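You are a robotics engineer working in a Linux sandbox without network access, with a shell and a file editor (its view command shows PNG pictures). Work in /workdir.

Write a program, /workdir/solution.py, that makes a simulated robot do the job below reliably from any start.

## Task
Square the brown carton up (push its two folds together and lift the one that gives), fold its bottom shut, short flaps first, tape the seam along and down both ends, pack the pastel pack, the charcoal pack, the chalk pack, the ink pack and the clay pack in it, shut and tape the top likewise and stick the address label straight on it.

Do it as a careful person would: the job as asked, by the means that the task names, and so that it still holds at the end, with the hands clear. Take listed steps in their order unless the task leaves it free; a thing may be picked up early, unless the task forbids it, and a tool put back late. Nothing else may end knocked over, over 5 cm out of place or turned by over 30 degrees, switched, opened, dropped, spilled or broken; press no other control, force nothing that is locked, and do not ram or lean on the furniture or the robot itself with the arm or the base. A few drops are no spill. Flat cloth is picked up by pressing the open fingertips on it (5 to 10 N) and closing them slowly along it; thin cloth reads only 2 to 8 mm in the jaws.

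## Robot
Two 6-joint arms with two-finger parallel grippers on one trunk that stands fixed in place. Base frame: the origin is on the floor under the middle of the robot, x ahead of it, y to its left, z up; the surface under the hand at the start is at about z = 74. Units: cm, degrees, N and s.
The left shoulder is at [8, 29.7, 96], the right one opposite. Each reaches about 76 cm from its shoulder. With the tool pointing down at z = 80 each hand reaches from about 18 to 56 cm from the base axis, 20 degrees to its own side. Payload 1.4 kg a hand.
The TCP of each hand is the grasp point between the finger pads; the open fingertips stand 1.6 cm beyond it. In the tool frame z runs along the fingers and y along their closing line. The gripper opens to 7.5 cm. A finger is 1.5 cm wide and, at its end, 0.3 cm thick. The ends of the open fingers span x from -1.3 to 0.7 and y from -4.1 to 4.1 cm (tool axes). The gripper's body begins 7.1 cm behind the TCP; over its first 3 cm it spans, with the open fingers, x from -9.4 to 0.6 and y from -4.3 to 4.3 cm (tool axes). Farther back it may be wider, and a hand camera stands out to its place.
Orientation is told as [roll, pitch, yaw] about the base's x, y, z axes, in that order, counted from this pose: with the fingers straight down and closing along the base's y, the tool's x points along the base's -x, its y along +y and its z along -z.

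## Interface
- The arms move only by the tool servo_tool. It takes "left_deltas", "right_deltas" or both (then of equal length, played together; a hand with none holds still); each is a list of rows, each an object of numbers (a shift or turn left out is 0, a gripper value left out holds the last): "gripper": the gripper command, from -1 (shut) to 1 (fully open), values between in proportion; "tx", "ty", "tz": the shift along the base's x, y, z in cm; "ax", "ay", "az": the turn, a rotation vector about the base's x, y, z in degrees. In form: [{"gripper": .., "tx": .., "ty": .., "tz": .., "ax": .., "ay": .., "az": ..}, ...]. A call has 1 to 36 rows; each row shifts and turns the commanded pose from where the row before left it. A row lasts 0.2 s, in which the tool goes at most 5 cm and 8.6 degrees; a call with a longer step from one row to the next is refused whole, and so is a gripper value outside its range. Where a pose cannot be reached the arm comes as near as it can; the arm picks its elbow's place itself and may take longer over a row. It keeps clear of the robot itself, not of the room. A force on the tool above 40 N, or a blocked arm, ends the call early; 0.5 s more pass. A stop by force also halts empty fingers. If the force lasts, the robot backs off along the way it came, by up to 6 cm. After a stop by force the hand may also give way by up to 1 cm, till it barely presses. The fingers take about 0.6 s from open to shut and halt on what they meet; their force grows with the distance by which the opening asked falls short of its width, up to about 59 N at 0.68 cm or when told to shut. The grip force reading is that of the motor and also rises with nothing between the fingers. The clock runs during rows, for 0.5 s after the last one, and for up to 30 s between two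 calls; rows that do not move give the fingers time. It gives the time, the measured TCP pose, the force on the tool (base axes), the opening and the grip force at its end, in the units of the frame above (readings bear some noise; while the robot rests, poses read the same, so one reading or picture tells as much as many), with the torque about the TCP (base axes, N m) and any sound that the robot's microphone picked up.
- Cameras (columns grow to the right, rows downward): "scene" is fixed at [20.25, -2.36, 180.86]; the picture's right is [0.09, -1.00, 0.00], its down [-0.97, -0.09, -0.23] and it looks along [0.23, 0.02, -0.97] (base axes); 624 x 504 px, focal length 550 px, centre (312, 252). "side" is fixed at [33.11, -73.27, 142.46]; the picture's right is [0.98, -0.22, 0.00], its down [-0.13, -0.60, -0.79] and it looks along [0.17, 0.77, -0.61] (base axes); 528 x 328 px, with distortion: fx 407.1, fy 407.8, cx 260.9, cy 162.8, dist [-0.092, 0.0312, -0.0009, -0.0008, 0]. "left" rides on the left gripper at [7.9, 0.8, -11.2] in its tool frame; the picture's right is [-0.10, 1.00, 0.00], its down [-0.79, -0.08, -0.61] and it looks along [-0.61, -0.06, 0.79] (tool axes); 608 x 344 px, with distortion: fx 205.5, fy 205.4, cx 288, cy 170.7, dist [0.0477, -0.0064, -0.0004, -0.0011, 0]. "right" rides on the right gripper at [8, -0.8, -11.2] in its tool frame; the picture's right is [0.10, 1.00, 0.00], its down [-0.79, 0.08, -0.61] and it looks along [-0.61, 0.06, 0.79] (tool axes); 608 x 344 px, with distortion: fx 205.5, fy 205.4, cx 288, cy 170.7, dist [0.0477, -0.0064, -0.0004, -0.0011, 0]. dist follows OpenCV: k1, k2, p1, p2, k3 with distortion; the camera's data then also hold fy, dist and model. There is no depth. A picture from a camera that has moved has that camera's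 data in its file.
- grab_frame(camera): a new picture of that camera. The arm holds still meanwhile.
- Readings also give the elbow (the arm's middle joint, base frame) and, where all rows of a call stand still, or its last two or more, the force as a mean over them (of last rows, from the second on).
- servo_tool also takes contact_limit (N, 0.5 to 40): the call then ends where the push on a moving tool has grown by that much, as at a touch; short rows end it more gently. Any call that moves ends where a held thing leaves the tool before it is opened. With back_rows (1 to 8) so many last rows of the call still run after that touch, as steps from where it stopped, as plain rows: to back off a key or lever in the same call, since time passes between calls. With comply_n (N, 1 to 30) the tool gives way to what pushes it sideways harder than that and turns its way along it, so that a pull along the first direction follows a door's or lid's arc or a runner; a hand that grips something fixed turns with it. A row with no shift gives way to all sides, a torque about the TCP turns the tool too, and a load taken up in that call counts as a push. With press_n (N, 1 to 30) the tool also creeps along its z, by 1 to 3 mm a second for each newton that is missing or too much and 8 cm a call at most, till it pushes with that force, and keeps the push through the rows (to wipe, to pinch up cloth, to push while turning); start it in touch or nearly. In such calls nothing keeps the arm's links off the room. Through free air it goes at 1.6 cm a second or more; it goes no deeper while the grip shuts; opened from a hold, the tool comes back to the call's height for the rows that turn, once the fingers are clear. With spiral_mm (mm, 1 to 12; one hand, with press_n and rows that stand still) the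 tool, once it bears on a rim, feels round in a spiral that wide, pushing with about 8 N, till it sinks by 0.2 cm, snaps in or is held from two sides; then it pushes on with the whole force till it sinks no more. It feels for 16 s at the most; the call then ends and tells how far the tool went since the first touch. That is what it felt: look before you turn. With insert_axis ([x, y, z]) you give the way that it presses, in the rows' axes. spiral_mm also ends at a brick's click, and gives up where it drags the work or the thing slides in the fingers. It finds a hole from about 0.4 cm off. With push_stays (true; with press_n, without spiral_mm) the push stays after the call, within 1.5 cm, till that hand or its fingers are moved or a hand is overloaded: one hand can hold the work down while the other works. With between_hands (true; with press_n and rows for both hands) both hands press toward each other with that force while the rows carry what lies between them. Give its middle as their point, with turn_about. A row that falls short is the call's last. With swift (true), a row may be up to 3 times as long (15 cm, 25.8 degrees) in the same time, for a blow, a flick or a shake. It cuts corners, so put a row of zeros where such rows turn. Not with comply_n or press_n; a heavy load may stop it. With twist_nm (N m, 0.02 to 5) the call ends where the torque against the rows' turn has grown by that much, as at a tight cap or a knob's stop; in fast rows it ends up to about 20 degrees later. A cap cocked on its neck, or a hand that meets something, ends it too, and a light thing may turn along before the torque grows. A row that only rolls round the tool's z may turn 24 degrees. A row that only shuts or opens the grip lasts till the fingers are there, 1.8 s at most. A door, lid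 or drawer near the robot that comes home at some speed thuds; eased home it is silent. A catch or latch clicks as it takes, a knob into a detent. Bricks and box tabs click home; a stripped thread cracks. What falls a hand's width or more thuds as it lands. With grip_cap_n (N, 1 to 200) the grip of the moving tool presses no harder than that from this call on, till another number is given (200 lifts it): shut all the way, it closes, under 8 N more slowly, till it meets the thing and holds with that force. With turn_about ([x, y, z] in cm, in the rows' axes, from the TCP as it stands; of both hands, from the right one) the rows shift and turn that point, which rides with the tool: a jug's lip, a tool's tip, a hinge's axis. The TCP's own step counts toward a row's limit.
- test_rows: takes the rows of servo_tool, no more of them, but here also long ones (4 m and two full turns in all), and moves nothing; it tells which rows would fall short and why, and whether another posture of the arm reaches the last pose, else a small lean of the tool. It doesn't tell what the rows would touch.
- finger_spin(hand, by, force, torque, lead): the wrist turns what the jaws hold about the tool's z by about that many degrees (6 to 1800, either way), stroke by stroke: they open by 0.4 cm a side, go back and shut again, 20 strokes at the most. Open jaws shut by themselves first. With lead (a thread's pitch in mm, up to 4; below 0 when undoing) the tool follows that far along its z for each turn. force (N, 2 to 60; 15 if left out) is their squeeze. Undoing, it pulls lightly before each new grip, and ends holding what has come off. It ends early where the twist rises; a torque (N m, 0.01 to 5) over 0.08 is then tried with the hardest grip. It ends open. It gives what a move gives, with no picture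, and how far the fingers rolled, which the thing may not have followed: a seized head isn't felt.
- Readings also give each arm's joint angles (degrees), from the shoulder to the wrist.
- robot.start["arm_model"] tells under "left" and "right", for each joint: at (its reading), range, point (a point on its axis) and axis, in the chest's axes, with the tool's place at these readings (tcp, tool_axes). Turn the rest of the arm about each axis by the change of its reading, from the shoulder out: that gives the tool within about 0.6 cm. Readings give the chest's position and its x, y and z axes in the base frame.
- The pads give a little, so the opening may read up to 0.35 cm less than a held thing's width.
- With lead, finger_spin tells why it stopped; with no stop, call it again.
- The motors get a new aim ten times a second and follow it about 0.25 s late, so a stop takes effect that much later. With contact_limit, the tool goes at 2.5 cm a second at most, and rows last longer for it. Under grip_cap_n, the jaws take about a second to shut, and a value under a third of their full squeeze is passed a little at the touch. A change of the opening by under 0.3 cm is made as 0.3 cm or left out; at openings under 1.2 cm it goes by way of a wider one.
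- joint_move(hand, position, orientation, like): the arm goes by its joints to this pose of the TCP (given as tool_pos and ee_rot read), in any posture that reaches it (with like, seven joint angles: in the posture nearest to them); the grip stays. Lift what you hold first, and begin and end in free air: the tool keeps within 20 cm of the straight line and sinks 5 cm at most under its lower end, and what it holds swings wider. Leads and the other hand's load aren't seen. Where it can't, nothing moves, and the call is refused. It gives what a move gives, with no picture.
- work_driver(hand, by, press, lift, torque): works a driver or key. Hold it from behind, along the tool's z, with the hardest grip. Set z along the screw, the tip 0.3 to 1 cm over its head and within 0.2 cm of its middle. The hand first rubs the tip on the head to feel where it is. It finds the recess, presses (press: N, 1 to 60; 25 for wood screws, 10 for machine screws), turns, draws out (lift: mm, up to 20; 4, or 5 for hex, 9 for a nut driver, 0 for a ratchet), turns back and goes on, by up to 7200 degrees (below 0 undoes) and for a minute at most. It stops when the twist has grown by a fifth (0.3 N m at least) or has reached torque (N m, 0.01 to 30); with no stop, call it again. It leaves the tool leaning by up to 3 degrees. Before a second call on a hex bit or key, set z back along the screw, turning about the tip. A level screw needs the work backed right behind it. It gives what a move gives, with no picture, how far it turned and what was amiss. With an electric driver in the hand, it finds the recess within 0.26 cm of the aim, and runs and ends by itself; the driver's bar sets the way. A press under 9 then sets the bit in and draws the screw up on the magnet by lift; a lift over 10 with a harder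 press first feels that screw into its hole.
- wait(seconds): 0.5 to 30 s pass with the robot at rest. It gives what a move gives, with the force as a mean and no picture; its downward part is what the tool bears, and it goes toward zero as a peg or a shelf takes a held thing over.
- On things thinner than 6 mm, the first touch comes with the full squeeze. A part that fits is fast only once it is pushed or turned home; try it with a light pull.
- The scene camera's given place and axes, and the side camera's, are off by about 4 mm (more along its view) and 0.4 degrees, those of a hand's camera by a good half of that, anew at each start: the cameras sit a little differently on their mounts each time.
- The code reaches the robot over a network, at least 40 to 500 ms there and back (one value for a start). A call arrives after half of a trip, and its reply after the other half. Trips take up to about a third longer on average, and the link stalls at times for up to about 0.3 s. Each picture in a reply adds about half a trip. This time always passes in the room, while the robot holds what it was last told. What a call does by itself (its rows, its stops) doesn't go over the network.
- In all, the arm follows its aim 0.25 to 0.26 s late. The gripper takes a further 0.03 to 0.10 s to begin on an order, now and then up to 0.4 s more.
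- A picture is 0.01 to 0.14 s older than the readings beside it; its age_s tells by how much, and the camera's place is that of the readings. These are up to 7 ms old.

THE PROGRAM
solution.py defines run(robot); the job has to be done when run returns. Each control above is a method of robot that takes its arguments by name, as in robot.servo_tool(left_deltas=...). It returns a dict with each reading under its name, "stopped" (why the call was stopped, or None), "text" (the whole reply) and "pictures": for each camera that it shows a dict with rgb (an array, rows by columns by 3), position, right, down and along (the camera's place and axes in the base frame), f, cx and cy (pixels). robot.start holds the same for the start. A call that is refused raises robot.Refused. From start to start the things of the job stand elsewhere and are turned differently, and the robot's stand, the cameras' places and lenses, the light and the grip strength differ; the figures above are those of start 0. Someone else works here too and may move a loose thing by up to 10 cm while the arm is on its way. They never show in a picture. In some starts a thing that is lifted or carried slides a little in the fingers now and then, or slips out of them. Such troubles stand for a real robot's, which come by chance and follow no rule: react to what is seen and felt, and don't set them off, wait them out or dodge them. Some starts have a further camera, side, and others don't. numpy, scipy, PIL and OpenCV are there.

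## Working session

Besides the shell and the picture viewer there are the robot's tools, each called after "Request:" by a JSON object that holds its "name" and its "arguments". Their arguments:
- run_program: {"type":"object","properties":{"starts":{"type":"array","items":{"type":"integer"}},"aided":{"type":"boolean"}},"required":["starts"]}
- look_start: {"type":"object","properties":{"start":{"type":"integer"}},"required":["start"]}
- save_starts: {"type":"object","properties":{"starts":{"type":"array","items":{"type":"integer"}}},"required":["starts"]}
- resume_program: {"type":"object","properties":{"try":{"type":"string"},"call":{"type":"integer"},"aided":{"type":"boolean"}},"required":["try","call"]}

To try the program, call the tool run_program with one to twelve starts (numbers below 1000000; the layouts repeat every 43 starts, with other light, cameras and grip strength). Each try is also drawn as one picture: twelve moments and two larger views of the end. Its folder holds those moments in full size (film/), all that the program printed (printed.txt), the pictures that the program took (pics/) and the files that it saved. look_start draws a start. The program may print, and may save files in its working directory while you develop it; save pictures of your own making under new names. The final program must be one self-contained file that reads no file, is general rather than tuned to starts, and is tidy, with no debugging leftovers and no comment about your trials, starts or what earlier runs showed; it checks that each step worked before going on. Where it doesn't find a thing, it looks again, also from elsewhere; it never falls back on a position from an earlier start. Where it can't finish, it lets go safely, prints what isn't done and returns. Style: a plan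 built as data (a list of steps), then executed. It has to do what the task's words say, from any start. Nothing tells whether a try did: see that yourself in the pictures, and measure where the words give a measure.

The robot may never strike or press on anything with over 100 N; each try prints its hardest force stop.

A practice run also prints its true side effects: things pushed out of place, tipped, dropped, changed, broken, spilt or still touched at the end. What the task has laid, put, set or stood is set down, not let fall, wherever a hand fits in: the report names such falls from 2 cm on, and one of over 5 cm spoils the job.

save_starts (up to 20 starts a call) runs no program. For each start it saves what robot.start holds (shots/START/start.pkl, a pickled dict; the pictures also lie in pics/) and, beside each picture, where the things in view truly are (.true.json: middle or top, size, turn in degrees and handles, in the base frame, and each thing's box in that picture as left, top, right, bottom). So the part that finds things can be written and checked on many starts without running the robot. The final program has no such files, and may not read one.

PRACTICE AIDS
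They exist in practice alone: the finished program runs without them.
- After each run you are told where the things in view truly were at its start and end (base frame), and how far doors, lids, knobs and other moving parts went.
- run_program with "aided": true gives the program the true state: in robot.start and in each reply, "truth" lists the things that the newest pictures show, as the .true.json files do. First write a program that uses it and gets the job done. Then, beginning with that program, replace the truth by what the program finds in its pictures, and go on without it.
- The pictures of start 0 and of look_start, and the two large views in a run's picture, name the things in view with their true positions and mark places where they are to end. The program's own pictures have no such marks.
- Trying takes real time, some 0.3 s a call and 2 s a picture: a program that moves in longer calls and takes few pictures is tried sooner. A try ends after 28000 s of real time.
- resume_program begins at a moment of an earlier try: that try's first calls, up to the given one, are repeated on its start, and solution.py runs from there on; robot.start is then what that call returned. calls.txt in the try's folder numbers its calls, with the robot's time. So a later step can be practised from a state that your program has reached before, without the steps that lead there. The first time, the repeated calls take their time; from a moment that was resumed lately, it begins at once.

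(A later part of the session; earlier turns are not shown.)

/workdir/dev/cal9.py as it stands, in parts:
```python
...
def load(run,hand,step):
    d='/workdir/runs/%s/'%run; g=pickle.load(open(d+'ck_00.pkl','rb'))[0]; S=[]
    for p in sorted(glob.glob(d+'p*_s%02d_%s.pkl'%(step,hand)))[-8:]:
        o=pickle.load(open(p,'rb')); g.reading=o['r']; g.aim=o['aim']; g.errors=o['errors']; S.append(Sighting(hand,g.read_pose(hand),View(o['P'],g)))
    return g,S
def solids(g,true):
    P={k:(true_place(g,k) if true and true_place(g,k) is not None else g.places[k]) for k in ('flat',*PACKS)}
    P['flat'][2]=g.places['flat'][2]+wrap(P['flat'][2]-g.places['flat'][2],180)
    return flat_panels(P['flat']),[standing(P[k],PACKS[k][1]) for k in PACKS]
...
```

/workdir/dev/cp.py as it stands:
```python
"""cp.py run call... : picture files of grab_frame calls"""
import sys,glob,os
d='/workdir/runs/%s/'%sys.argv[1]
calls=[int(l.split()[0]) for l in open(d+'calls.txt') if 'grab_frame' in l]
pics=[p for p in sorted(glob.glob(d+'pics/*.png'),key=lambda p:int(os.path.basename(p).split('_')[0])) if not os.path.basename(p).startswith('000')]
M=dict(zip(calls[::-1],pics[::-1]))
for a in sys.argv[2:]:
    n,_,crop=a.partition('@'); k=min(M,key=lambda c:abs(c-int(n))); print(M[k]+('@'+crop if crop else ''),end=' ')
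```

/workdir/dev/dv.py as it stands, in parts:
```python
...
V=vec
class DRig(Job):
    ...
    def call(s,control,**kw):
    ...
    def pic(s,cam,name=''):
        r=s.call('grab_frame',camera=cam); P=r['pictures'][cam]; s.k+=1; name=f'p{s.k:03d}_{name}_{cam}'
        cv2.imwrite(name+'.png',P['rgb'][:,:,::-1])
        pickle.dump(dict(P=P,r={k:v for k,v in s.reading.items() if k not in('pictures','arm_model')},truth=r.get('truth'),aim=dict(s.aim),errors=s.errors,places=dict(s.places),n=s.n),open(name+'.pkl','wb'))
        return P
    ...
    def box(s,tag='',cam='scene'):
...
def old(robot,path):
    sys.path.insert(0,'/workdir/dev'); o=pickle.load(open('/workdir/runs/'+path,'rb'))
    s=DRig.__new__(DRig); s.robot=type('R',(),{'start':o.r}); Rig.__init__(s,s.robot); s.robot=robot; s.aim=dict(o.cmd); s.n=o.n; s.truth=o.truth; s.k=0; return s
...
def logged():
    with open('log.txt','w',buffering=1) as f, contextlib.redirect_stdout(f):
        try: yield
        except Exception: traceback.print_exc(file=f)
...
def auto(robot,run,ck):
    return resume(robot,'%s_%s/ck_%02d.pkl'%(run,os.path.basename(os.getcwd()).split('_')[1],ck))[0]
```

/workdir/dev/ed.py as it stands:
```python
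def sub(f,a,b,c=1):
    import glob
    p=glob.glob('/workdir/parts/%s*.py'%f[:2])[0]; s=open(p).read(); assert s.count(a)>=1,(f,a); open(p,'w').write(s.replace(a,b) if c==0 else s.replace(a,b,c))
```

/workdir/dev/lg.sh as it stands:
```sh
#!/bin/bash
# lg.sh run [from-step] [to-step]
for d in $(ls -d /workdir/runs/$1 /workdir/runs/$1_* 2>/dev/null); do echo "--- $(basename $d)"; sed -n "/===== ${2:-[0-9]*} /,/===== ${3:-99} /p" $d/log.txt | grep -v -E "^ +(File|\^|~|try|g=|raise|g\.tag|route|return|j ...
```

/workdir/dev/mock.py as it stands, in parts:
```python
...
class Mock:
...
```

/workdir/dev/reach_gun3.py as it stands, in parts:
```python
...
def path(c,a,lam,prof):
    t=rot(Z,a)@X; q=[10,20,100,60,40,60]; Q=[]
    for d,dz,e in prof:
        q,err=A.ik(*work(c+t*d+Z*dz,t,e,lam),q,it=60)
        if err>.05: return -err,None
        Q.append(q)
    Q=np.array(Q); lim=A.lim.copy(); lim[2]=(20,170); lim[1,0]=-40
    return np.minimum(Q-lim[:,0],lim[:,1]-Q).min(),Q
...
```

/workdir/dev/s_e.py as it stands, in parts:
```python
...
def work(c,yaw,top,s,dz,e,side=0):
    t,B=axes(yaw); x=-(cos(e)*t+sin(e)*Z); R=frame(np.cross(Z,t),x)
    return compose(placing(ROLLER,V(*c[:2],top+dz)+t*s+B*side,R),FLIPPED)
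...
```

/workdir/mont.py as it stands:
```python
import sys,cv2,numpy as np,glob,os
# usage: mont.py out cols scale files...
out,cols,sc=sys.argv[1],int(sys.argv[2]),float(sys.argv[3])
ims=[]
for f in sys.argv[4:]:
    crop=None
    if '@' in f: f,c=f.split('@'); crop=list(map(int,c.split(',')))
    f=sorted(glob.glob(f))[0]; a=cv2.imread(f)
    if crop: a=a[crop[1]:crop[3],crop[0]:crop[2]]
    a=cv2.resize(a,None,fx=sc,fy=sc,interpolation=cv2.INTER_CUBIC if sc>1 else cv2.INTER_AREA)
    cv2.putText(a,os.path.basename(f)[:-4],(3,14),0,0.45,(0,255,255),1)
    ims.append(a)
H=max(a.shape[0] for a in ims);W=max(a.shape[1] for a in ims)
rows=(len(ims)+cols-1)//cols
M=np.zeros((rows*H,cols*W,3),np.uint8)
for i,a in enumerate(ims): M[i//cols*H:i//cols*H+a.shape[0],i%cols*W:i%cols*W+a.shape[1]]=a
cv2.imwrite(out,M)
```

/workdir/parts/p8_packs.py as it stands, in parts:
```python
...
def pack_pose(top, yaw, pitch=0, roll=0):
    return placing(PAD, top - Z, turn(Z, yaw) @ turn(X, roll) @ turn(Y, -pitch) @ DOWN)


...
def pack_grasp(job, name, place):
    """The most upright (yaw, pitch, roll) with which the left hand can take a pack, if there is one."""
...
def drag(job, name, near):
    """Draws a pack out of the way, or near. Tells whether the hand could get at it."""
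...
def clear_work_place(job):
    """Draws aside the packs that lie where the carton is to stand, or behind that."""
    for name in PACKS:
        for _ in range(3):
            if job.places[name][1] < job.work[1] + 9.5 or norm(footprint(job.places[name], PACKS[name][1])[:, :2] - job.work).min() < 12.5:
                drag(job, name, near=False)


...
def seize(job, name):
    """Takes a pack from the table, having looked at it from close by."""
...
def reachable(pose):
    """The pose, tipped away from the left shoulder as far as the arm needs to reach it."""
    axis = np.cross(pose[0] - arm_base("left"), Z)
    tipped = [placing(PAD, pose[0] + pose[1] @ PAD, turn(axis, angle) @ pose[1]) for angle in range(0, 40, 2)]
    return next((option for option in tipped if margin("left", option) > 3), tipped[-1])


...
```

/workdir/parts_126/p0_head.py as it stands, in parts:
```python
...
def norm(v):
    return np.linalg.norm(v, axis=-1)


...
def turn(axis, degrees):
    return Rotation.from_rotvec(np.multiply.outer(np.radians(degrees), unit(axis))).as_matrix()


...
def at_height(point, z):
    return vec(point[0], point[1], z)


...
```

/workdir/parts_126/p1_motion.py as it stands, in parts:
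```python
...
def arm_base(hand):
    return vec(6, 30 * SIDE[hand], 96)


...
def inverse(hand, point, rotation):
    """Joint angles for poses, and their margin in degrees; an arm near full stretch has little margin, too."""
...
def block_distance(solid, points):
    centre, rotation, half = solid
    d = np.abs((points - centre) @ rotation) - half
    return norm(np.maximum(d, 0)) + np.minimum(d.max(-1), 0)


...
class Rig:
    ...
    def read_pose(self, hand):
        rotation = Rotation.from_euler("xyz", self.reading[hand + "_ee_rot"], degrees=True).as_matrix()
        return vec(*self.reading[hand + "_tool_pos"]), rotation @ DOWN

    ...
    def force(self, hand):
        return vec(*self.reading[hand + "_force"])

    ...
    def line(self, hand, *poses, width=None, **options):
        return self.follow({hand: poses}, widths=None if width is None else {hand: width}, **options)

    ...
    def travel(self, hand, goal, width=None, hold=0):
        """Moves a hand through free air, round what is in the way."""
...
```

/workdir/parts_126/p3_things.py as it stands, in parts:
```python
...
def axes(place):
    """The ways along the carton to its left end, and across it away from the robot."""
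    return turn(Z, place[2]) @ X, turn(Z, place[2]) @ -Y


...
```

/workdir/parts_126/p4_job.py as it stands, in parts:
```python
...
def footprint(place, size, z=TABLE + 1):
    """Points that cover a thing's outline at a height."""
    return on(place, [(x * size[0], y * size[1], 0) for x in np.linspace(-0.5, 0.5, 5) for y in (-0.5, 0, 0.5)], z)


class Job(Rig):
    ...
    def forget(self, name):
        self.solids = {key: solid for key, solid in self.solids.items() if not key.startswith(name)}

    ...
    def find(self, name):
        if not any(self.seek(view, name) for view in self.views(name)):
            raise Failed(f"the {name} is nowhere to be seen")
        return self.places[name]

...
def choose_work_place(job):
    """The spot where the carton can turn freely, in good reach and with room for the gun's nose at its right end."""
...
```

```bash
cd /workdir; grep "CHECKPOINT 14" runs/126_start7/log.txt; cat > solution.py <<'EOF'
import sys; sys.path.insert(0,'/workdir/dev')
from dv import *
import dv
def run(robot):
    with logged():
        g=auto(robot,'126',14)
        name='pastel'; g.find(name); seize(g,name)
        place=g.places['carton']; along,across=axes(place)
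        def pose(s,b,z,rolled=0): return reachable(pack_pose(at_height(place,z)+s*along+b*across,place[2]-180,0,rolled))
        def rep(tag):
            g.call('grab_frame',camera='left'); t=g.truth[name+' pack']; P=g.pose('left'); pad=P[0]+P[1]@PAD
            print(tag,inverse('left',*g.read_pose('left'))[0].round(),np.delete(V(*g.reading['left_joint angles']),2).round(),pad.round(1),'err',(V(*t['centre'])-pad).round(1),'tilt',t['tilt'],round(np.degrees(np.arccos(-P[1][2,2]))),g.force('left'),g.box(None)[0])
        g.travel('left',pose(1.5,1.1,97),hold=1); rep('over')
        for a in ((1.5,1.1,91),(1.5,1.1,86.5),(1.5,1.1,84.2),(-0.8,1.1,83.6),(-0.4,3.7,82,10),(-0.4,3.7,78.4,10),(-0.4,0,78.4,0),(-0.4,-3.7,80,-10)):
            g.line('left',pose(*a),speed=1.2,spin=5,hold=1); rep(a)
EOF
```

```text
CHECKPOINT 14 call 412 t 763.2
```

Request:
{"name": "resume_program", "arguments": {"try": "126_start7", "call": 412, "aided": true}}

```text
start 7: the program ran to its end; ended at 824 s after 42 calls; force stops 0; side effects: pastel pack is still touched; picture: runs/128_start7/film.png
truly, at the start (base frame, cm): brown carton middle [39.1, 5.5, 74.2], turned -94.0 degrees; pastel pack middle [32.9, 24.0, 75.2], turned 72.0 degrees; brown carton inside top [34.7, 5.8, 81.8], turned -94.0 degrees; charcoal pack middle [49.1, 24.5, 75.1], turned -175.0 degrees; chalk pack middle [62.3, 28.7, 75.4], turned -6.0 degrees; ink pack middle [41.4, 35.8, 76.0], turned -29.0 degrees; clay pack middle [61.5, 14.7, 75.2], turned -25.0 degrees; address label middle [63.0, -21.6, 81.5], turned -92.0 degrees; brown carton back bottom flap middle [29.1, -8.8, 75.1], turned to 0.0 degrees (shut 90.0, open 0.0); brown carton left bottom flap middle [30.9, 9.6, 74.8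], turned to 0.0 degrees (shut 90.0, open 0.0); brown carton right bottom flap middle [29.2, -12.4, 74.4], turned to -0.0 degrees (shut 90.0, open 0.0); brown carton front bottom flap middle [30.2, 6.1, 74.2], turned to 0.0 degrees (shut 90.0, open 0.0); brown carton back wall middle [38.0, -9.5, 75.1], turned to 178.0 degrees (shut 90.0, open 0.0); brown carton left wall middle [39.4, 9.0, 74.8], turned to 2.0 degrees (shut 90.0, open 0.0); brown carton right wall middle [37.7, -13.0, 74.4], turned to 2.0 degrees (shut 90.0, open 0.0); brown carton left top flap middle [47.8, 8.3, 74.8], turned to 0.0 degrees (shut 90.0, open 0.0)
truly, at the end (base frame, cm): brown carton middle [33.7, -0.8, 79.2], turned 90.0 degrees; pastel pack middle [38.4, 0.1, 78.3], turned -1.0 degrees; brown carton inside top [41.4, -0.9, 74.8], turned 90.0 degrees; charcoal pack middle [49.1, 24.5, 75.1], turned -175.0 degrees; chalk pack middle [62.3, 28.7, 75.4], turned -6.0 degrees; ink pack middle [41.4, 35.8, 76.0], turned -29.0 degrees; clay pack middle [61.5, 14.7, 75.2], turned -25.0 degrees; address label middle [63.0, -21.6, 81.5], turned -92.0 degrees; brown carton front bottom flap middle [37.5, -0.8, 74.2], turned to 90.7 degrees (shut 90.0, open 0.0); brown carton right bottom flap middle [41.5, 6.6, 74.9], turned to 94.4 degrees (shut 90.0, open 0.0); brown carton back bottom flap middle [45.3, -0.7, 74.2], turned to 90.6 degrees (shut 90.0, open 0.0); brown carton front top flap middle [33.7, -0.8, 88.1], turned to 0.1 degrees (shut 90.0, open 0.0); brown carton left bottom flap middle [41.3, -8.2, 75.0], turned to 96.7 degrees (shut 90.0, open 0.0); brown carton back wall middle [49.1, -0.7, 79.2], turned to 90.8 degrees (shut 90.0, open 0.0); brown carton right wall middle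 [41.5, 10.4, 79.2], turned to 89.2 degrees (shut 90.0, open 0.0); brown carton left wall middle [41.4, -11.9, 79.2], turned to 89.2 degrees (shut 90.0, open 0.0)
truly, parts that move: brown carton back bottom flap turns from 90 (shut) to 0 (open) degrees: 0 at the start, -1.1 to 90.9 on the way, 90.6 at the end; brown carton left bottom flap turns from 90 (shut) to 0 (open) degrees: 0 at the start, 0 to 165.6 on the way, 96.7 at the end; brown carton right bottom flap turns from 90 (shut) to 0 (open) degrees: -0 at the start, -1.6 to 167.7 on the way, 94.4 at the end; brown carton front bottom flap turns from 90 (shut) to 0 (open) degrees: 0 at the start, -14.4 to 90.8 on the way, 90.7 at the end; brown carton back wall turns from 90 (shut) to 0 (open) degrees: 178 at the start, 45 to 178 on the way, 90.8 at the end; brown carton left wall turns from 90 (shut) to 0 (open) degrees: 2 at the start, 2 to 135 on the way, 89.2 at the end; brown carton right wall turns from 90 (shut) to 0 (open) degrees: 2 at the start, 2 to 105 on the way, 89.2 at the end; brown carton left top flap turns from 90 (shut) to 0 (open) degrees: 0 at the start, 0 to 0.2 on the way, 0.2 at the end
```

```bash
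cd /workdir; cut -c1-220 runs/128_start7/log.txt | tail -10
```

```text
[426 t788] seized pastel [341.3, 0, 0] 5.6 0.3 | s 24.2 b -7.2 z [74.0, 76.4] yaw 74 tilt 0
over [ 42.  37.  61.  73.  91. -53.] [ 42.  37.  61.  73.  91. -53.] [40.8  1.5 95.1] err [ 0.8 -0.1 -0.8] tilt 16 17 [ 2.5 -2.2  1.1] [39.3 -0.5 79.2]
(1.5, 1.1, 91) [ 42.  43.  61.  73.  90. -53.] [ 42.  43.  61.  73.  90. -53.] [40.2  1.6 90.2] err [ 1.  -0.1 -0.8] tilt 10 11 [-3.1  2.5 -1.3] [39.3 -0.5 79.2]
(1.5, 1.1, 86.5) [ 42.  59.  42.  86.  90. -53.] [ 42.  59.  42.  86.  90. -53.] [40.4  0.9 86. ] err [ 2.   0.2 -1.2] tilt 1 2 [-5.6  3.4 -1.3] [40.2  -1.05 79.2 ]
(1.5, 1.1, 84.2) [ 42.  61.  42.  84.  90. -53.] [ 42.  61.  42.  84.  90. -53.] [40.5  1.  84.2] err [ 1.9  0.1 -1.2] tilt 1 1 [-1.   0.4 -0.1] [40.25 -1.   79.2 ]
(-0.8, 1.1, 83.6) [ 43.  65.  36.  85.  90. -53.] [ 43.  65.  36.  85.  90. -53.] [40.7 -0.6 83.1] err [ 2.4  0.5 -1.3] tilt 1 1 [-2.1  3.8 -0.8] [41.1 -1.  79.2]
(-0.4, 3.7, 82, 10) [ 44.  65.  47.  72.  96. -53.] [ 44.  65.  47.  72.  96. -53.] [42.6 -0.2 79.2] err [ 1.9  0.4 -1.1] tilt 7 7 [ 3.2 -3.2 -1.3] [41.4 -1.  79.2]
(-0.4, 3.7, 78.4, 10) [ 44.  65.  51.  66.  96. -53.] [ 44.  65.  51.  66.  96. -53.] [42.9 -0.5 77.5] err [ 1.7  0.5 -1. ] tilt 10 9 [ 2.8 -2.5  2.1] [41.45 -0.95 79.2 ]
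(-0.4, 0, 78.4, 0) [ 44.  65.  49.  73.  90. -52.] [ 44.  65.  49.  73.  90. -52.] [39.9 -0.4 78. ] err [ 1.8  0.5 -1.1] tilt 5 1 [-4.4  3.7 -0.6] [41.4  -0.75 79.2 ]
(-0.4, -3.7, 80, -10) [ 44.  66.  44.  84.  84. -52.] [ 44.  66.  44.  84.  84. -52.] [36.3 -0.2 79.4] err [ 2.1  0.3 -1.1] tilt 11 9 [-4.1  4.8 -0.8] [41.4  -0.75 79.2 ]
```

```bash
cd /workdir; W=130 dev/lg.sh 126_start30 3 4 | head -14;  W=130 dev/lg.sh 126_start30 15 16 | head -24; grep -h "clay" runs/126_start30/log.txt | cut -c1-100 | head -5; python3 mont.py v/m.png 3 1.1 $(python3 dev/cp.py 126_start30 40@60,80,420,400 425@60,80,420,400 455@60,80,420,400 )
```

```text
--- 126_start30
===== 3 clear the work place
[41 t79] seek near pastel [60.3 5.6 238.3] err [0.5 0.3 -1.7]
[44 t84] drag pastel [60.5 5.9 239.7] [3.3 6.1 0. ] 20.0 [16.2 -18.9 -127.3] 
[49 t89] dragged pastel [61.5 9.4 78.2] | [63.1 11.4 75.2] yaw 242 tilt 0
[50 t89] seek near pastel [63.8 11.9 241.1] err [0.7 0.5 -0.9]
===== 4 lay the gun ready
--- 126_start30
===== 15 pack the pastel pack
[419 t650] seek carton [38.9 0.1 90.4 89.6] err [0.2 0.5 -0.6] lb94
[420 t650] seek pastel [63.9 12.1 241.7] err [0.8 0.7 -0.3]
[422 t663] seek near pastel [63.5 11.9 241.8] err [0.4 0.5 -0.2]
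[425 t669] drag pastel [63.9 12.1 241.7] [-10.1 17.9 0. ] 20.0 [-19.3 -10.7 86.8] 
[434 t679] dragged pastel [53.6 29.8 79.2] | [54.8 28.4 75.2] yaw 246 tilt 0
[435 t679] seek near pastel [55.3 29.2 246.3] err [0.5 0.8 0.3]
[437 t686] seek near pastel [55. 28.4 246. ] err [0.2 0. 0. ]
TROUBLE [443] Failed pack:209 > seize:133
Could not pack the pastel pack: the fingers missed the pastel pack
===== 15 pack the pastel pack
[449 t712] seek carton [38.9 0.1 90.3 89.7] 
[450 t712] seek pastel [58.2 28.2 245.6] err [0.7 0.7 -0.4]
[452 t717] seek near pastel [57.9 28.3 246.8] err [0.4 0.8 0.8]
[461 t726] seized pastel [246.8, 0, 0] 5.6 -0.6 | s 27.4 b 19.8 z [74.0, 76.4] yaw -24 tilt 0
[464 t732] seek carton [38.9 0.1 90.4 90. ] err [0.3 0.5 -0.6] rb91
[471 t741] stowed pastel 0.2 [-0.5 -0.5 0.9] | s -0.4 b 3.3 z [75.0, 78.5] yaw 0 tilt 9
[475 t749] seek carton [39.5 0.1 89.7 89.7] err [0.2 0.5 -1.3]
[478 t749] berth pastel [0.3 2.7] | s -0.1 b 2.7 z [74.8, 77.2] yaw 2 tilt 0
===== 16 pack the charcoal pack
[3 t5] seek clay [59.2 18.7  3.3] err [ 0.3  0.6 -1.7]
[76 t137] seek clay [59.2 18.9  8.2] err [0.3 0.6 1.2]
[87 t160] seek clay [ 59.2  18.9 368.4] err [0.3 0.6 1.4]
===== 19 pack the clay pack
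[578 t879] seek clay None 
```

View /workdir/v/m.png

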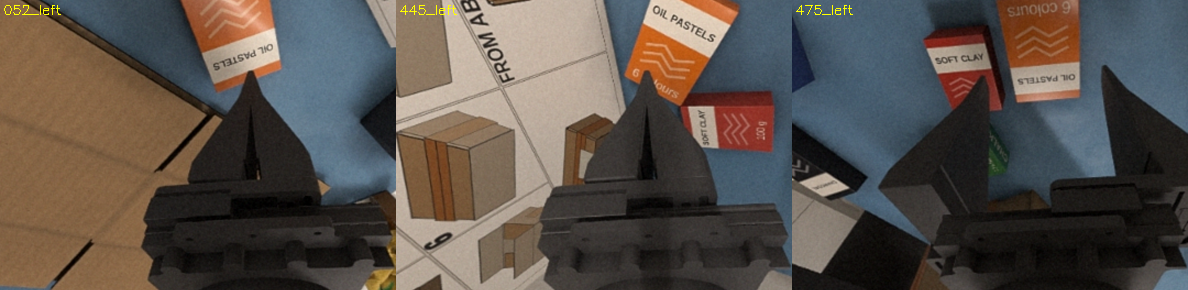

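```bash
cd /workdir/dev; export OMP_NUM_THREADS=1; cat > e5.py <<'EOF'
from ed import sub
sub('p8','''def drag_ways(job, name, near):
    """Shifts that bring a pack out of the way, and into easy reach if it has to come near; the best first."""
    place, size, ways = job.places[name], PACKS[name][1], []
    for x in np.arange(job.front + 7, 70, 2):
        for y in range(12, 44, 2):
            way, reach = vec(x - place[0], y - place[1], 0), norm(vec(x, y) - arm_base("left")[:2])
            if 24 < reach < (51 if near else 64) and norm(way) > 2 and all(
                    norm(footprint(place + way, size)[:, :2] - spot).min() > room for spot, room in job.kept_free):
                swept = [footprint(place + f * way, size) for f in np.linspace(0.2, 1, 7)]
                on_way, at_end = job.gap(np.vstack(swept), name), job.gap(swept[-1], name)
                if at_end > 0.5:
                    ways.append((norm(way) + 0.7 * max(0, reach - 47) + 8 * max(0, 3 - at_end) + 12 * max(0, 1 - on_way), *way))
    return [vec(*way[1:]) for way in sorted(ways)[:80]]


def plan_drag(job, name, near):
''','''def lane(job, name, way):
    """Points that cover what a pack sweeps on a way."""
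    return np.vstack([footprint(job.places[name] + share * way, PACKS[name][1]) for share in np.linspace(0.2, 1, 7)])


def drag_ways(job, name, near, avoid):
    """Shifts that bring a pack clear of the work place and of circles to avoid, and into easy reach if it has to come near; the best first."""
    place, ways, circles = job.places[name], [], np.array([(*job.work, 16), *avoid])
    for x in np.arange(job.front + 7, 70, 2):
        for y in range(12, 44, 2):
            way, reach = vec(x - place[0], y - place[1], 0), norm(vec(x, y) - arm_base("left")[:2])
            end = footprint(place + way, PACKS[name][1])
            if 24 < reach < (51 if near else 64) and norm(way) > 2 and (norm(end[:, None, :2] - circles[:, :2]) > circles[:, 2]).all():
                on_way, at_end = job.gap(lane(job, name, way), name), job.gap(end, name)
                if at_end > 0.5:
                    ways.append((norm(way) + 0.7 * max(0, reach - 47) + 8 * max(0, 3 - at_end) + 12 * max(0, 1 - on_way), *way))
    return [vec(*way[1:]) for way in sorted(ways)[:80]]


def plan_drag(job, name, near, avoid):
''')
sub('p8','drag_ways(job, name, near)\n','drag_ways(job, name, near, avoid)\n')
sub('p8','''    for leans, rear, gap in (((10, 20, 30, 39), 1, 1.5), ((30, 36, 41), 0.4, 1), ((20, 30, 36, 41), 0, 0.3), ((60, 66), 1, 0.3)):''',
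'''    for leans, rear, gap in (((10, 20, 30, 39), 1, 1.5), ((30, 36, 41, 0, -15), 0.4, 1), ((20, 30, 36, 41, 0, -15), 0, 0.3), ((60, 66), 1, 0.3)):''')
sub('p8','''def drag(job, name, near):
    """Draws a pack out of the way, or near. Tells whether the hand could get at it."""
    place, (start, way) = job.places[name], plan_drag(job, name, near)
    if start is None:
        return False
    job.travel(''','''def drag(job, name, near=False, avoid=(), first=True):
    """Draws a pack out of the way, or near; or else the pack that hinders this. Tells whether the hand could get at one."""
    place, (start, way) = job.places[name], plan_drag(job, name, near, avoid)
    swept, room = (lane(job, name, 0 * Z), 5) if start is None else (lane(job, name, way), 0)
    gap, other = min([(block_distance(job.solids[other], swept).min(), other) for other in PACKS.keys() & job.solids.keys() - {name}], default=(9, None))
    if first and gap < room and drag(job, other, avoid=[*avoid, *[(x, y, room + 2.5) for x, y, _ in swept]], first=False):
        return True
    if start is None:
        return False
    job.travel(''')
sub('p8','''        for _ in range(3):
            if job.places[name][1] < job.work[1] + 9.5 or norm(footprint(job.places[name], PACKS[name][1])[:, :2] - job.work).min() < 12.5:
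                drag(job, name, near=False)''','''        for tried in range(4):
            if job.places[name][1] < job.work[1] + 9.5 or norm(footprint(job.places[name], PACKS[name][1])[:, :2] - job.work).min() < 12.5:
                drag(job, name, first=tried < 2)''')
sub('p8','''    job.kept_free = [(job.work, 16), (on(place, (22, 0, 0))[:2], 7)]
''','')
sub('p8','''            drag(job, name, near=False)
    job.kept_free.pop()
''','''            drag(job, name, avoid=[(*on(place, (22, 0, 0))[:2], 7)], first=False)
''')
sub('p8','''    for _ in range(8):
        grasp = pack_grasp(job, name, job.places[name])
        if grasp is None:
            pose, nearest = None, sorted(PACKS.keys() & job.solids.keys(), key=lambda other: norm((job.places[other] - job.places[name])[:2]))
            if not any(drag(job, other, near=other == name) for other in nearest[:2]):
''','''    for tried in range(9):
        grasp = pack_grasp(job, name, job.places[name])
        if grasp is None:
            pose = None
            if not drag(job, name, near=True, first=tried < 3):
''')
sub('p4','''        self.front, self.work, self.pack_taken_at, self.loosened, self.places, self.kept_free = None, None, None, False, {}, []''','''        self.front, self.work, self.pack_taken_at, self.loosened, self.places = None, None, None, False, {}''')
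sub('p4','''    job.kept_free = [(job.work, 16)]
''','')
sub('p8','''# Two stacks in the middle, clear of the short flaps' swing: how far across, the height of what is beneath, and the turn.
BERTHS = {"pastel": (3.7, 74.8, 0), "charcoal": (-3.7, 74.8, 0), "chalk": (-3.7, 77, 0), "ink": (3.7, 77.2, 0), "clay": (-3, 79.8, 90)}''',
'''# Two stacks in the middle, clear of the short flaps' swing: how far across, the height of what is beneath, and the turn.
# The hand goes a little farther across than there is room, so that the light carton's wall comes to lie against it.
BERTHS = {"pastel": (5, 74.8, 0), "charcoal": (-4.6, 74.8, 0), "chalk": (-4.3, 77, 0), "ink": (5, 77.2, 0), "clay": (-4, 79.8, 90)}''')
sub('p8','''((0, aside), 0) if twist else ((1.5, 0.3 * aside), np.clip(-offset, -0.8, 0.4))''','''((0, 0.3 * aside), 0) if twist else ((1.5, 0.2 * aside), np.clip(-offset, -0.8, 0.4))''')
sub('p8','''    way = [] if twist else [pose(*entry, 84.2)''','''    way = [pose(0, aside, top + 3)] if twist else [pose(*entry, 84.2)''')
EOF
python3 e5.py; cat > packstat3.py <<'EOF'
import dv,time
from mock import *
L=pickle.load(open('layouts.pkl','rb'))
class J(dv.Job):
    def travel(s,*a,**k): pass
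    def line(s,*a,**k): pass
    def settle(s,*a,**k): pass
    def seek_near(s,n): return 0
    def note(s,k,p):
        if k in PACKS and k in s.places and hasattr(s,'out'): s.out+=' %s %s>%s g%.1f;'%(k,s.places[k][:2].astype(int),p[:2].astype(int),s.gap(dv.lane(s,k,p-s.places[k]),k))
        dv.Job.note(s,k,p)
for n in map(int,sys.argv[1:]):
    m=Mock(n); g=J(m); g.front,so,P=L[n]; g.solids.update(so); g.forget('things'); t=time.time()
    for k,p in P.items(): g.note(k,p.copy())
    g.work=dv.choose_work_place(g); g.out=''; dv.clear_work_place(g); g.out+=' |'
    g.crease=UPRIGHT; g.note('carton',V(*g.work,90)+V(-1,1,0))
    for k in PACKS:
        for i in range(7):
            if dv.pack_grasp(g,k,g.places[k]) is not None: break
            if not dv.drag(g,k,True,first=i<3): g.out+=' FAIL '+k; break
        else: g.out+=' LOOP '+k
        g.forget(k)
    print(n,g.out,'%.0fs'%(time.time()-t))
EOF
python3 packstat3.py 5 10 21 26 30 35 36 37 | cut -c1-330
```

```text
5  ink [53  7]>[57 12] g2.2; | charcoal [30 22]>[35 22] g2.8; 4s
10  ink [67 23]>[54 38] g2.1; chalk [70  8]>[68 26] g1.0; | chalk [68 26]>[56 26] g3.8; clay [72 36]>[56 36] g6.8; 3s
21  chalk [62  6]>[57 12] g5.1; | charcoal [63 44]>[49 32] g0.1; clay [61 30]>[55 30] g6.5; 1s
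26  clay [72  8]>[52 20] g-0.2; | ink [71 18]>[56 28] g1.9; 3s
30  pastel [59  5]>[63 12] g0.3; | clay [58 18]>[51 38] g3.7; pastel [63 12]>[55 20] g2.9; ink [38 38]>[37 36] g2.7; 7s
35  chalk [58 10]>[55 30] g2.0; clay [57  1]>[57 12] g3.1; | clay [57 12]>[53 18] g3.8; 4s
36  chalk [56  0]>[42 24] g-0.2; | 0s
37  chalk [46 -1]>[52 18] g3.9; | charcoal [23 39]>[30 32] g3.4; 3s
```

```bash
cd /workdir/dev; export OMP_NUM_THREADS=1; python3 - <<'EOF'
import pickle
from dv import *
import dv
g=pickle.load(open('/workdir/runs/126_start48/ck_14.pkl','rb'))[0]
g.note('pastel',V(22.5,24.3,277.8)); print(g.errors['left'].round(1))
for c in (V(29.9,23.7,267.7),V(35.2,22.3,266)):
    g.note('charcoal',c); s,w=plan_drag(g,'pastel',True,()); print(pack_grasp(g,'pastel',g.places['pastel']),w,None if s is None else np.degrees(np.arccos(-s[1][2,2])))
EOF
cd ..; W=150 dev/lg.sh 126_start78 21 22 | head -12; sed -n '/^def hold_flap/,/^def fold_long/p' parts/p6_flaps.py
```

```text
[-0.4  0.1  0.3  1.7  0.8 -1.2  0.9 -0.1  0.1]
None [ 8.47 11.7   0.  ] 15.000000000000043
None [ 4.47 -6.3   0.  ] 8.537736462515939e-07
--- 126_start78
===== 21 fold the top's left short flap
[621 t879] hold right 0.3 | c [37.8 0.2 79.2] yaw 91 lt100
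[626 t891] left 23 20 5.3 -0.8 6 -0.9 0.2 
[627 t892] left 30 27 5.1 -0.8 7.0 -0.7 0.2 
[628 t893] left 37 37 5.0 -0.7 8.1 -0.4 0.2 
[629 t895] left 47 45 5.0 -0.4 8.9 0.0 0.2 
[630 t896] left 55 60 5.2 -0.2 9.8 0.4 0.2 
[631 t897] left 70 77 5.1 -0.3 9.9 0.7 0.2 
[632 t898] left 87 102 5.0 -0.6 9.8 1.0 0.1 
[633 t900] left 112 123 6.3 -0.5 8.8 1.3 -0.0 
[634 t901] left 133 125 6.3 1.9 8.2 1.1 -0.1 
def hold_flap(job, hand, grip):
    """Holds the carton still by an upright flap."""
    if hand in job.anchors:
        return
    for _ in range(3):
        job.travel(hand, grip(job, -2), width=5, hold=1)
        if job.anchors or not job.moved("carton"):
            break
    job.line(hand, shifted(grip(job, 4.5), job.aim[hand][0] - job.pose(hand)[0]), speed=2, hold=1)
    job.settle(hand, grip(job, 4.5)[0], 0.3, 1)
    job.grip(hand, 0, grip_cap_n=200)
    dbg(job, "hold", hand, job.width(hand), "truth")
    if not 0.1 < job.width(hand) < 1:
        raise Failed("the fingers missed the flap")
    job.anchors.add(hand)


def leave_flap(job, hand, grip):
    if hand in job.anchors:
        job.grip(hand, 5)
        job.line(hand, grip(job, -2))
        job.anchors.remove(hand)


def at_long_wall(job, hand):
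    """The tool's axes and the spot of it that touches. The left hand leans in along the far wall, the right one against the near wall."""
    along, across = axes(job.places["carton"])
    if hand == "left":
        return turn(along, -5) @ frame(-sin(53) * along - cos(53) * Z, along), FACE
    return leaning(heading(across), 36, 85), TIP


class Bender:
    """Pushes a flap over with shut fingertips. It feels where they are, and adapts its push so that they do not slide."""

    # How far to bend, the first force, the angle by which the flap may run ahead, the fingertips' last distance from the
    # crease, and how far the wall gives way unfelt for each newton.
    WAYS = {"left": (153, 6, 6, 5.8, 0), "right": (153, 6, 6, 5.8, 0), "far": (87, 8.3, 3, 4.7, 0.06), "near": (87, 8.3, 3, 5.2, 0.06)}

    def __init__(self, job, name):
        self.job, self.name, self.short, self.hand = job, name, name in SIDE, {"far": "left", "near": "right"}.get(name, name)
        self.until, self.force, self.lead, self.last_radius, self.give = self.WAYS[name]
        self.along, self.across = axes(job.places["carton"])
        self.end = SIDE[self.hand] * self.along
        self.out, self.edge = (self.end, self.across) if self.short else (SIDE[self.hand] * self.across, self.end)
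        self.hinge = at_height(job.places["carton"], job.crease)
        self.hinge += HALF_LONG * self.out if self.short else HALF_SHORT * self.out + 0.8 * self.end + 0.35 * Z
        self.angle, self.farther, self.aside, self.drift = job.flaps[name], 0, 0, 0 * Z

    def flap(self, angle):
        return cos(angle) * Z - sin(angle) * self.out

    def crease(self, angle, force):
        return self.hinge + self.drift - self.give * force * cos(angle) * self.out

    def radius(self, angle):
        return np.interp(angle, (25, 70), (5.8 if self.short else 5.6, self.last_radius))

    def contact(self, angle):
        """The tool's axes, and the spot of it that touches."""
        if not self.short:
            return at_long_wall(self.job, self.hand)
        lean, spin = np.interp(angle, (0, 60, 80, 100, 130, 160), (28, 34, 38, 40, 28, 12)), np.interp(angle, (15, 60), (0, 90))
        rotation = turn(self.along, -10) @ frame(-sin(lean) * self.end - cos(lean) * Z, sin(spin) * self.end - cos(spin) * self.across)
        return rotation, vec(0.4 * sin(spin), 0, 1.6)

    def aim(self, angle, force=0, off=0, held_as=None):
        rotation, spot = self.contact(angle if held_as is None else held_as)
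        point = self.crease(angle, force) + self.aside * self.edge
        point += (self.radius(angle) + self.farther) * self.flap(angle) - (0.3 + off) * self.flap(angle + 90)
        return bearing(self.hand, spot, point, rotation, force * self.flap(angle + 90))

    def way(self):
        return self.hand, [self.aim(0, off=2.7)] + [self.aim(angle) for angle in range(0, self.until, 20)]

    def feel(self, goal, force):
        """The flap's angle, and how far the fingertips are from the crease and from their place along it."""
        arm = self.job.spot(self.hand, self.contact(goal)[1]) + 0.3 * self.flap(goal + 90) - self.crease(goal, force)
        return goal + wrap(np.degrees(np.arctan2(-arm @ self.out, arm[2])) - goal), np.hypot(arm @ self.out, arm[2]), arm @ self.edge

    def bend(self, backing, drift):
        """Bends the flap step by step, and tells whether it got there.

        The other hand takes the push: backing gives its aim for a level force, and drift how far the carton has given way.
        """
        job, hand, force, before = self.job, self.hand, self.force, self.aim(self.angle, off=2.7)
        job.travel(hand, before, width=0, hold=1)
        job.settle(hand, before[0], 0.3, 1)
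        lag = (job.aim[hand][0] - before[0]) * self.short
        self.farther, self.aside = lag @ self.flap(self.angle), lag @ self.edge
        steps = [(self.angle, 0), (self.angle + 15, 0.6 * force), (self.angle + 23, force)]
        for _ in range(24):
            job.follow({hand: [self.aim(*step) for step in steps], other(hand): [backing(push * cos(angle)) for angle, push in steps]},
                       speed=1.2, spin=5)
            self.drift, goal = drift(), steps[-1][0]
            self.angle, reach, off = self.feel(goal, force)
            dbg(job, self.name, round(goal), round(self.angle), reach, off, force, self.farther, self.drift @ self.out, *["truth"] * (not self.short))
            if not 2.8 < reach < 7.7 or not self.short and self.angle > 102:
                job.flaps[self.name] = max(job.flaps[self.name], 0.62 * goal)
                break
            job.flaps[self.name] = max(job.flaps[self.name], 0.62 * self.angle - 3)
            if self.angle > self.until:
                return True
            force = np.clip(force + 0.12 * (goal + self.lead - self.angle), 3, 13)
            self.farther = np.clip(self.farther * (1 if self.short else 0.6) + 0.45 * (self.radius(self.angle) - reach), -1.2, 1.4 if self.short else 0.6)
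            self.aside = np.clip(self.aside - 0.5 * off, -1.5, 1.5) * self.short
            steps = [(min(self.angle + 10, self.until + 7), force)]
        return False

    def finish(self, bent):
        """Holds the bent flap till its crease has set, and lets it spring back."""
        job = self.job
        if not bent:
            here = job.pose(self.hand)
            job.line(self.hand, here, shifted(here, 4 * Z), shifted(here, self.out + 9 * Z), speed=2)
            raise Failed(f"the fingers slid off the {self.name} flap")
        job.wait(3 if self.short else 5)
        dbg(job, "bent", vec(*self.feel(self.angle, 0)), "truth")
        self.farther = self.aside = 0
        steps = [(at, off) for at, off in ((130, 0), (100, 0), (75, 1), (55, 2.5)) if at < self.angle] + [(30, 5)]
        job.line(self.hand, *[self.aim(at, off=off, held_as=self.angle) for at, off in steps], speed=2)
        job.note("carton", job.places["carton"])


def keep_in_reach(job, name):
    """Looks at the carton, and steers it back if it stands so that the hands cannot hold it and fold a short flap."""
    job.find("carton")
    ways = [("left", [short_grip(job, -2)]), ("right", [long_grip(job, -2)]), Bender(job, name).way()]
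    if any(min(job.room(hand, poses, 0, ("carton", *PACKS))) < 0 for hand, poses in ways):
        steer(job, 96, 0.8)


def fold_short(job, name):
    """Bends a short flap far in, so that it springs back to level. The other hand holds an upright flap."""
    anchor = other(name)
    if not job.anchors:
        keep_in_reach(job, name)
    hold_flap(job, anchor, long_grip if anchor == "right" else short_grip)
    leave_flap(job, name, short_grip if name == "left" else long_grip)
    bender, rest, origin = Bender(job, name), job.aim[anchor], job.pose(anchor)[0]
    bent = bender.bend(lambda push: pushing(anchor, rest, 0 * Z, 0.6 * push * bender.out), lambda: (job.pose(anchor)[0] - origin) * (1, 1, 0))
    job.line(anchor, rest)
    bender.finish(bent)


def behind_wall(job, hand, force=0, off=0, up=0):
    """The aim with which shut fingers back a long wall at its crease: the left hand's the far one, the right hand's the near one."""
    along, across = axes(job.places["carton"])
    (rotation, spot), (s, thick) = at_long_wall(job, hand), ((-0.5, 1.2) if hand == "left" else (1, 0.3))
    point = at_height(job.places["carton"], job.crease - 2 + up) + s * along + (HALF_SHORT + thick + off) * SIDE[hand] * across
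    return bearing(hand, spot, point, rotation, -force * (SIDE[hand] * across + 0.25 * Z))


def fold_long(job, name):
```

```bash
cd /workdir; W=130 dev/lg.sh 126_start78 21 22 | sed -n '13,60p' | grep -v "seek"; W=130 dev/lg.sh 126_start78 19 20 | grep -E "stowed|berth";  grep -h "berth" runs/126_start78/log.txt | cut -c1-110 | head -4; python3 mont.py v/m.png 3 1.6 $(python3 dev/cp.py 126_start78 600@230,100,520,380 655@230,100,520,380 692@230,100,520,380 )
```

```text
[635 t902] left 135 126 6.5 1.5 9.9 0.9 -0.2 
[636 t903] left 136 127 6.0 0.7 11.7 0.5 -0.2 
[637 t904] left 137 130 5.7 0.6 13.0 0.4 -0.2 
[638 t904] left 140 129 5.7 0.6 13.0 0.5 -0.2 
[639 t905] left 139 130 5.8 0.3 13.0 0.5 -0.2 
[640 t906] left 140 131 5.8 0.2 13.0 0.5 -0.2 
[641 t907] left 141 131 5.8 0.2 13.0 0.5 -0.2 
[642 t908] left 141 131 5.7 0.2 13.0 0.5 -0.2 
[643 t908] left 141 131 5.7 0.2 13.0 0.5 -0.2 
[644 t909] left 141 131 5.7 0.2 13.0 0.6 -0.2 
[645 t910] left 141 131 5.7 0.1 13.0 0.6 -0.2 
[646 t911] left 141 131 5.7 0.2 13.0 0.6 -0.2 
[647 t912] left 141 132 5.7 0.1 13.0 0.7 -0.2 
[648 t912] left 142 132 5.7 0.1 13.0 0.8 -0.2 
[649 t913] left 142 130 5.7 0.3 13.0 0.8 -0.2 
TROUBLE [651] Failed fold_short:170 > finish:143
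Could not fold the top's left short flap: the fingers slid off the left flap
===== 21 fold the top's left short flap
[664 t940] hold right 0.3 | c [37.8 0.2 79.2] yaw 91 lt100 rt76
[667 t946] left 102 55 7.2 -6.2 6 -1.2 -0.9 
[668 t948] left 65 52 11.1 -6.9 12.4 -1.2 -0.8 
TROUBLE [670] Failed fold_short:170 > finish:143
Could not fold the top's left short flap: the fingers slid off the left flap
===== 21 fold the top's left short flap
[683 t976] hold right 0.3 | c [45.8 -3.8 79.2] yaw 75 ft-4 lt100 rt75
[686 t983] left 102 38 6.5 -1.7 6 -5.9 -0.0 
[687 t985] left 48 59 14.3 -4.6 13.0 -1.2 0.2 
TROUBLE [689] Failed fold_short:170 > finish:143
Could not fold the top's left short flap: the fingers slid off the left flap
===== 29 put the gun back
 !! [701] stopped in row 4 (right hand): the force on the tool passed its limit at 49 N (the readings are from after the
[701] l t1013.7 p[6.9 6.2 106.4] e[-4.1 -4.8 7.4] r[-16. 8. 3.] m10 F[-0.4 -0.1 -0.5] w0.0
[701] r t1013.7 p[25.9 -53.2 80.7] e[5.6 -1.2 2.1] r[-6. -11. -3.] m9 F[-0.4 3.1 10.9] w5.96
TROUBLE [701] Failed return_gun:103 > fetch_gun:91 > take_gun:43 > shift:267 > line:264 > follow:261 > play:237
Could not put the gun back: the move was stopped: stopped in row 4 (right hand): the force on the tool passed its limit at 49 N (t
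===== 29 put the gun back
[718 t1040] gun taken 2.2 | c None yaw 73 
[720 t1042] lifted | handle [1. 0.4 0.2] centre-handle [9.3 1.7 -0.2]
UNDONE ["fold the top's left short flap", "fold the top's far long flap", "fold the top's near long flap", 'tape the top', "check 
[587 t829] stowed clay 0.1 [-0.3 0.2 2. ] | s 0.1 b -3.3 z [79.9, 82.4] yaw -90 tilt 1
[594 t836] berth clay [-0. -3.9] | s -0.0 b -4.0 z [79.7, 82.1] yaw -90 tilt 0
[458 t668] berth pastel [-5.3  3.6] | s 0.6 b 2.9 z [74.9, 77.3] yaw 0 tilt 0
[489 t710] berth charcoal None | s -1.3 b -2.9 z [74.7, 77.0] yaw 1 tilt 0
[532 t765] berth chalk [ 0.6 -2.4] | s 0.5 b -3.0 z [76.9, 79.7] yaw -2 tilt 0
[564 t803] berth ink [-0.5  3.6] | s -0.4 b 3.5 z [77.1, 81.1] yaw 0 tilt 0
```

View /workdir/v/m.png

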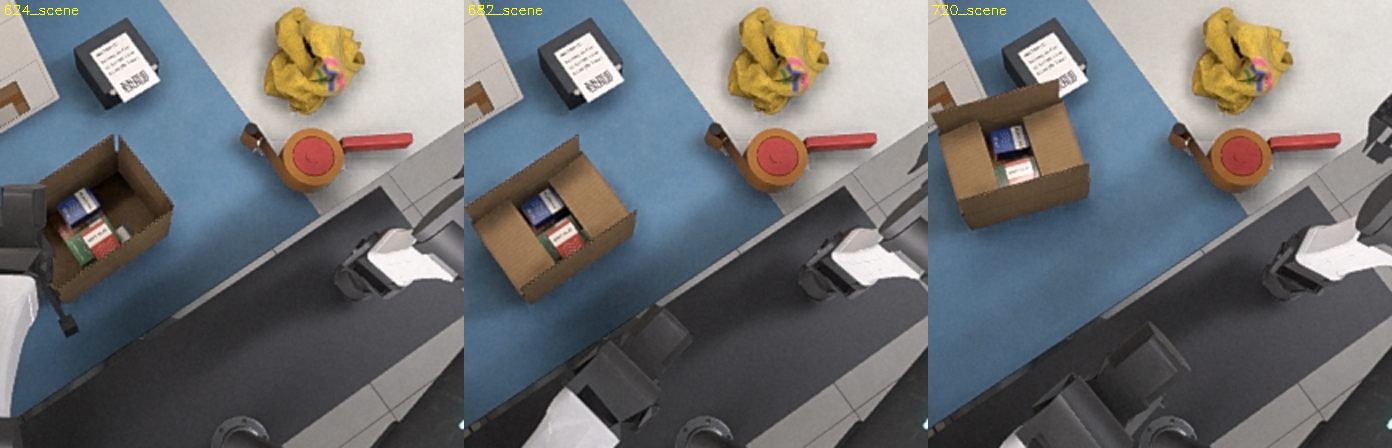

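```bash
cd /workdir; python3 - <<'EOF'
import re,glob
for f in sorted(glob.glob('runs/12[346]_start*/log.txt')):
    t=open(f).read(); out=''
    for k in ('pastel','charcoal','chalk','ink','clay'):
        a=re.findall(r'seized %s \[[^\]]*\] [\d.]+ ([-\d.]+)'%k,t); b=re.findall(r'stowed %s .*\| s ([-\d.]+)'%k,t); c=re.findall(r'berth %s (None|\[ *[-\d.]+).*\| s ([-\d.]+)'%k,t)
        if b and c: out+=' | %4s %4s %4s %4s'%(a[-1],b[-1],c[-1][1],c[-1][0].strip('[ '))
    if out: print(f[5:-8].replace('start','').ljust(7),out)
EOF
```

```text
123_13   | -0.1 -0.1  0.2  0.1 | -0.5 -0.8 -0.7 None | -0.2 -0.4 -0.4 -0.2 | -0.4 -0.1  0.1  0.1 |  0.6 -0.2 -0.1  0.3
123_22   | -0.1 -0.2  0.0 -0.1 |  0.0 -1.2 -1.2 -1.3 |  0.2 -0.5 -0.5 -0.5 |  0.8  0.3  0.8  0.7 | -0.3 -0.0 -0.0  0.1
124_13   | -0.2 -0.4 -0.1 -0.2 | -0.3 -0.5 -0.6 None | -0.6 -0.6 -0.6 -0.5 | -0.5 -0.8 -0.8 -0.8 |  0.3 -0.4 -0.5  -0.
124_16   |  0.1  0.3  0.4  0.5 | -0.9 -0.7 -0.7 -0.4 | -0.1  0.1  0.1  0.1 |  0.1 -0.4 -0.5 -0.3 |  0.0 -0.2 -0.2 -0.1
124_8    | -0.0  0.2  0.4  0.2 | -0.3 -0.1 -0.3 None | -0.3 -0.3 -0.3 None |  0.2 -0.6 -0.3 -0.3 |  0.1 -0.2 -0.2  1.2
126_2    | -0.2  0.2  0.4   0. |  0.4 -1.2 -2.0  -1. | -0.3  0.1  0.0  0.1 |  0.2 -0.0  0.2  -0. | -0.2 -0.2 -0.2 -0.1
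126_30   | -0.6 -0.4 -0.1  0.3 | -0.2 -0.6 -0.7 -0.5 | -0.1 -0.2 -0.2 -0.4 |  0.1 -0.2 -0.2 -0.1
126_37   |  0.0 -0.4 -0.4 -1.8 | -0.5 -1.1 -1.2  -1. |  0.0 -0.5 -0.3 -0.1 |    0 -0.4 -0.3 -0.4 | -0.3 -0.2 -0.2 -0.1
126_53   |  0.1 -0.5 -0.2  -0. |  0.2 -1.1 -1.1 -1.4 |  0.4  0.2  0.2   0. |  0.5  0.0  0.1  -0. |  0.5 -0.1 -0.1 -0.2
126_64   |  0.2 -0.1  0.2 -0.1 | -0.2 -1.1 -1.1 -1.1 | -0.1 -0.3 -0.2 -0.4 |    0 -0.4 -0.2 -0.1 |    0 -0.0 -0.0  0.1
126_69   | -0.5  0.0  0.2  0.1 | -0.2 -0.4 -0.5 -0.8 |  0.1 -0.4 -0.4 -0.2 | -0.2 -0.6 -0.5 -0.5 |  0.4 -0.0  0.0  0.1
126_7    |  0.4  0.7  1.0  0.6
126_78   |  0.0  0.4  0.6 -5.3 |    0 -1.3 -1.3 None | -0.1  0.4  0.5  0.6 |    0 -0.4 -0.4 -0.5 |    0  0.1 -0.0  -0.
```

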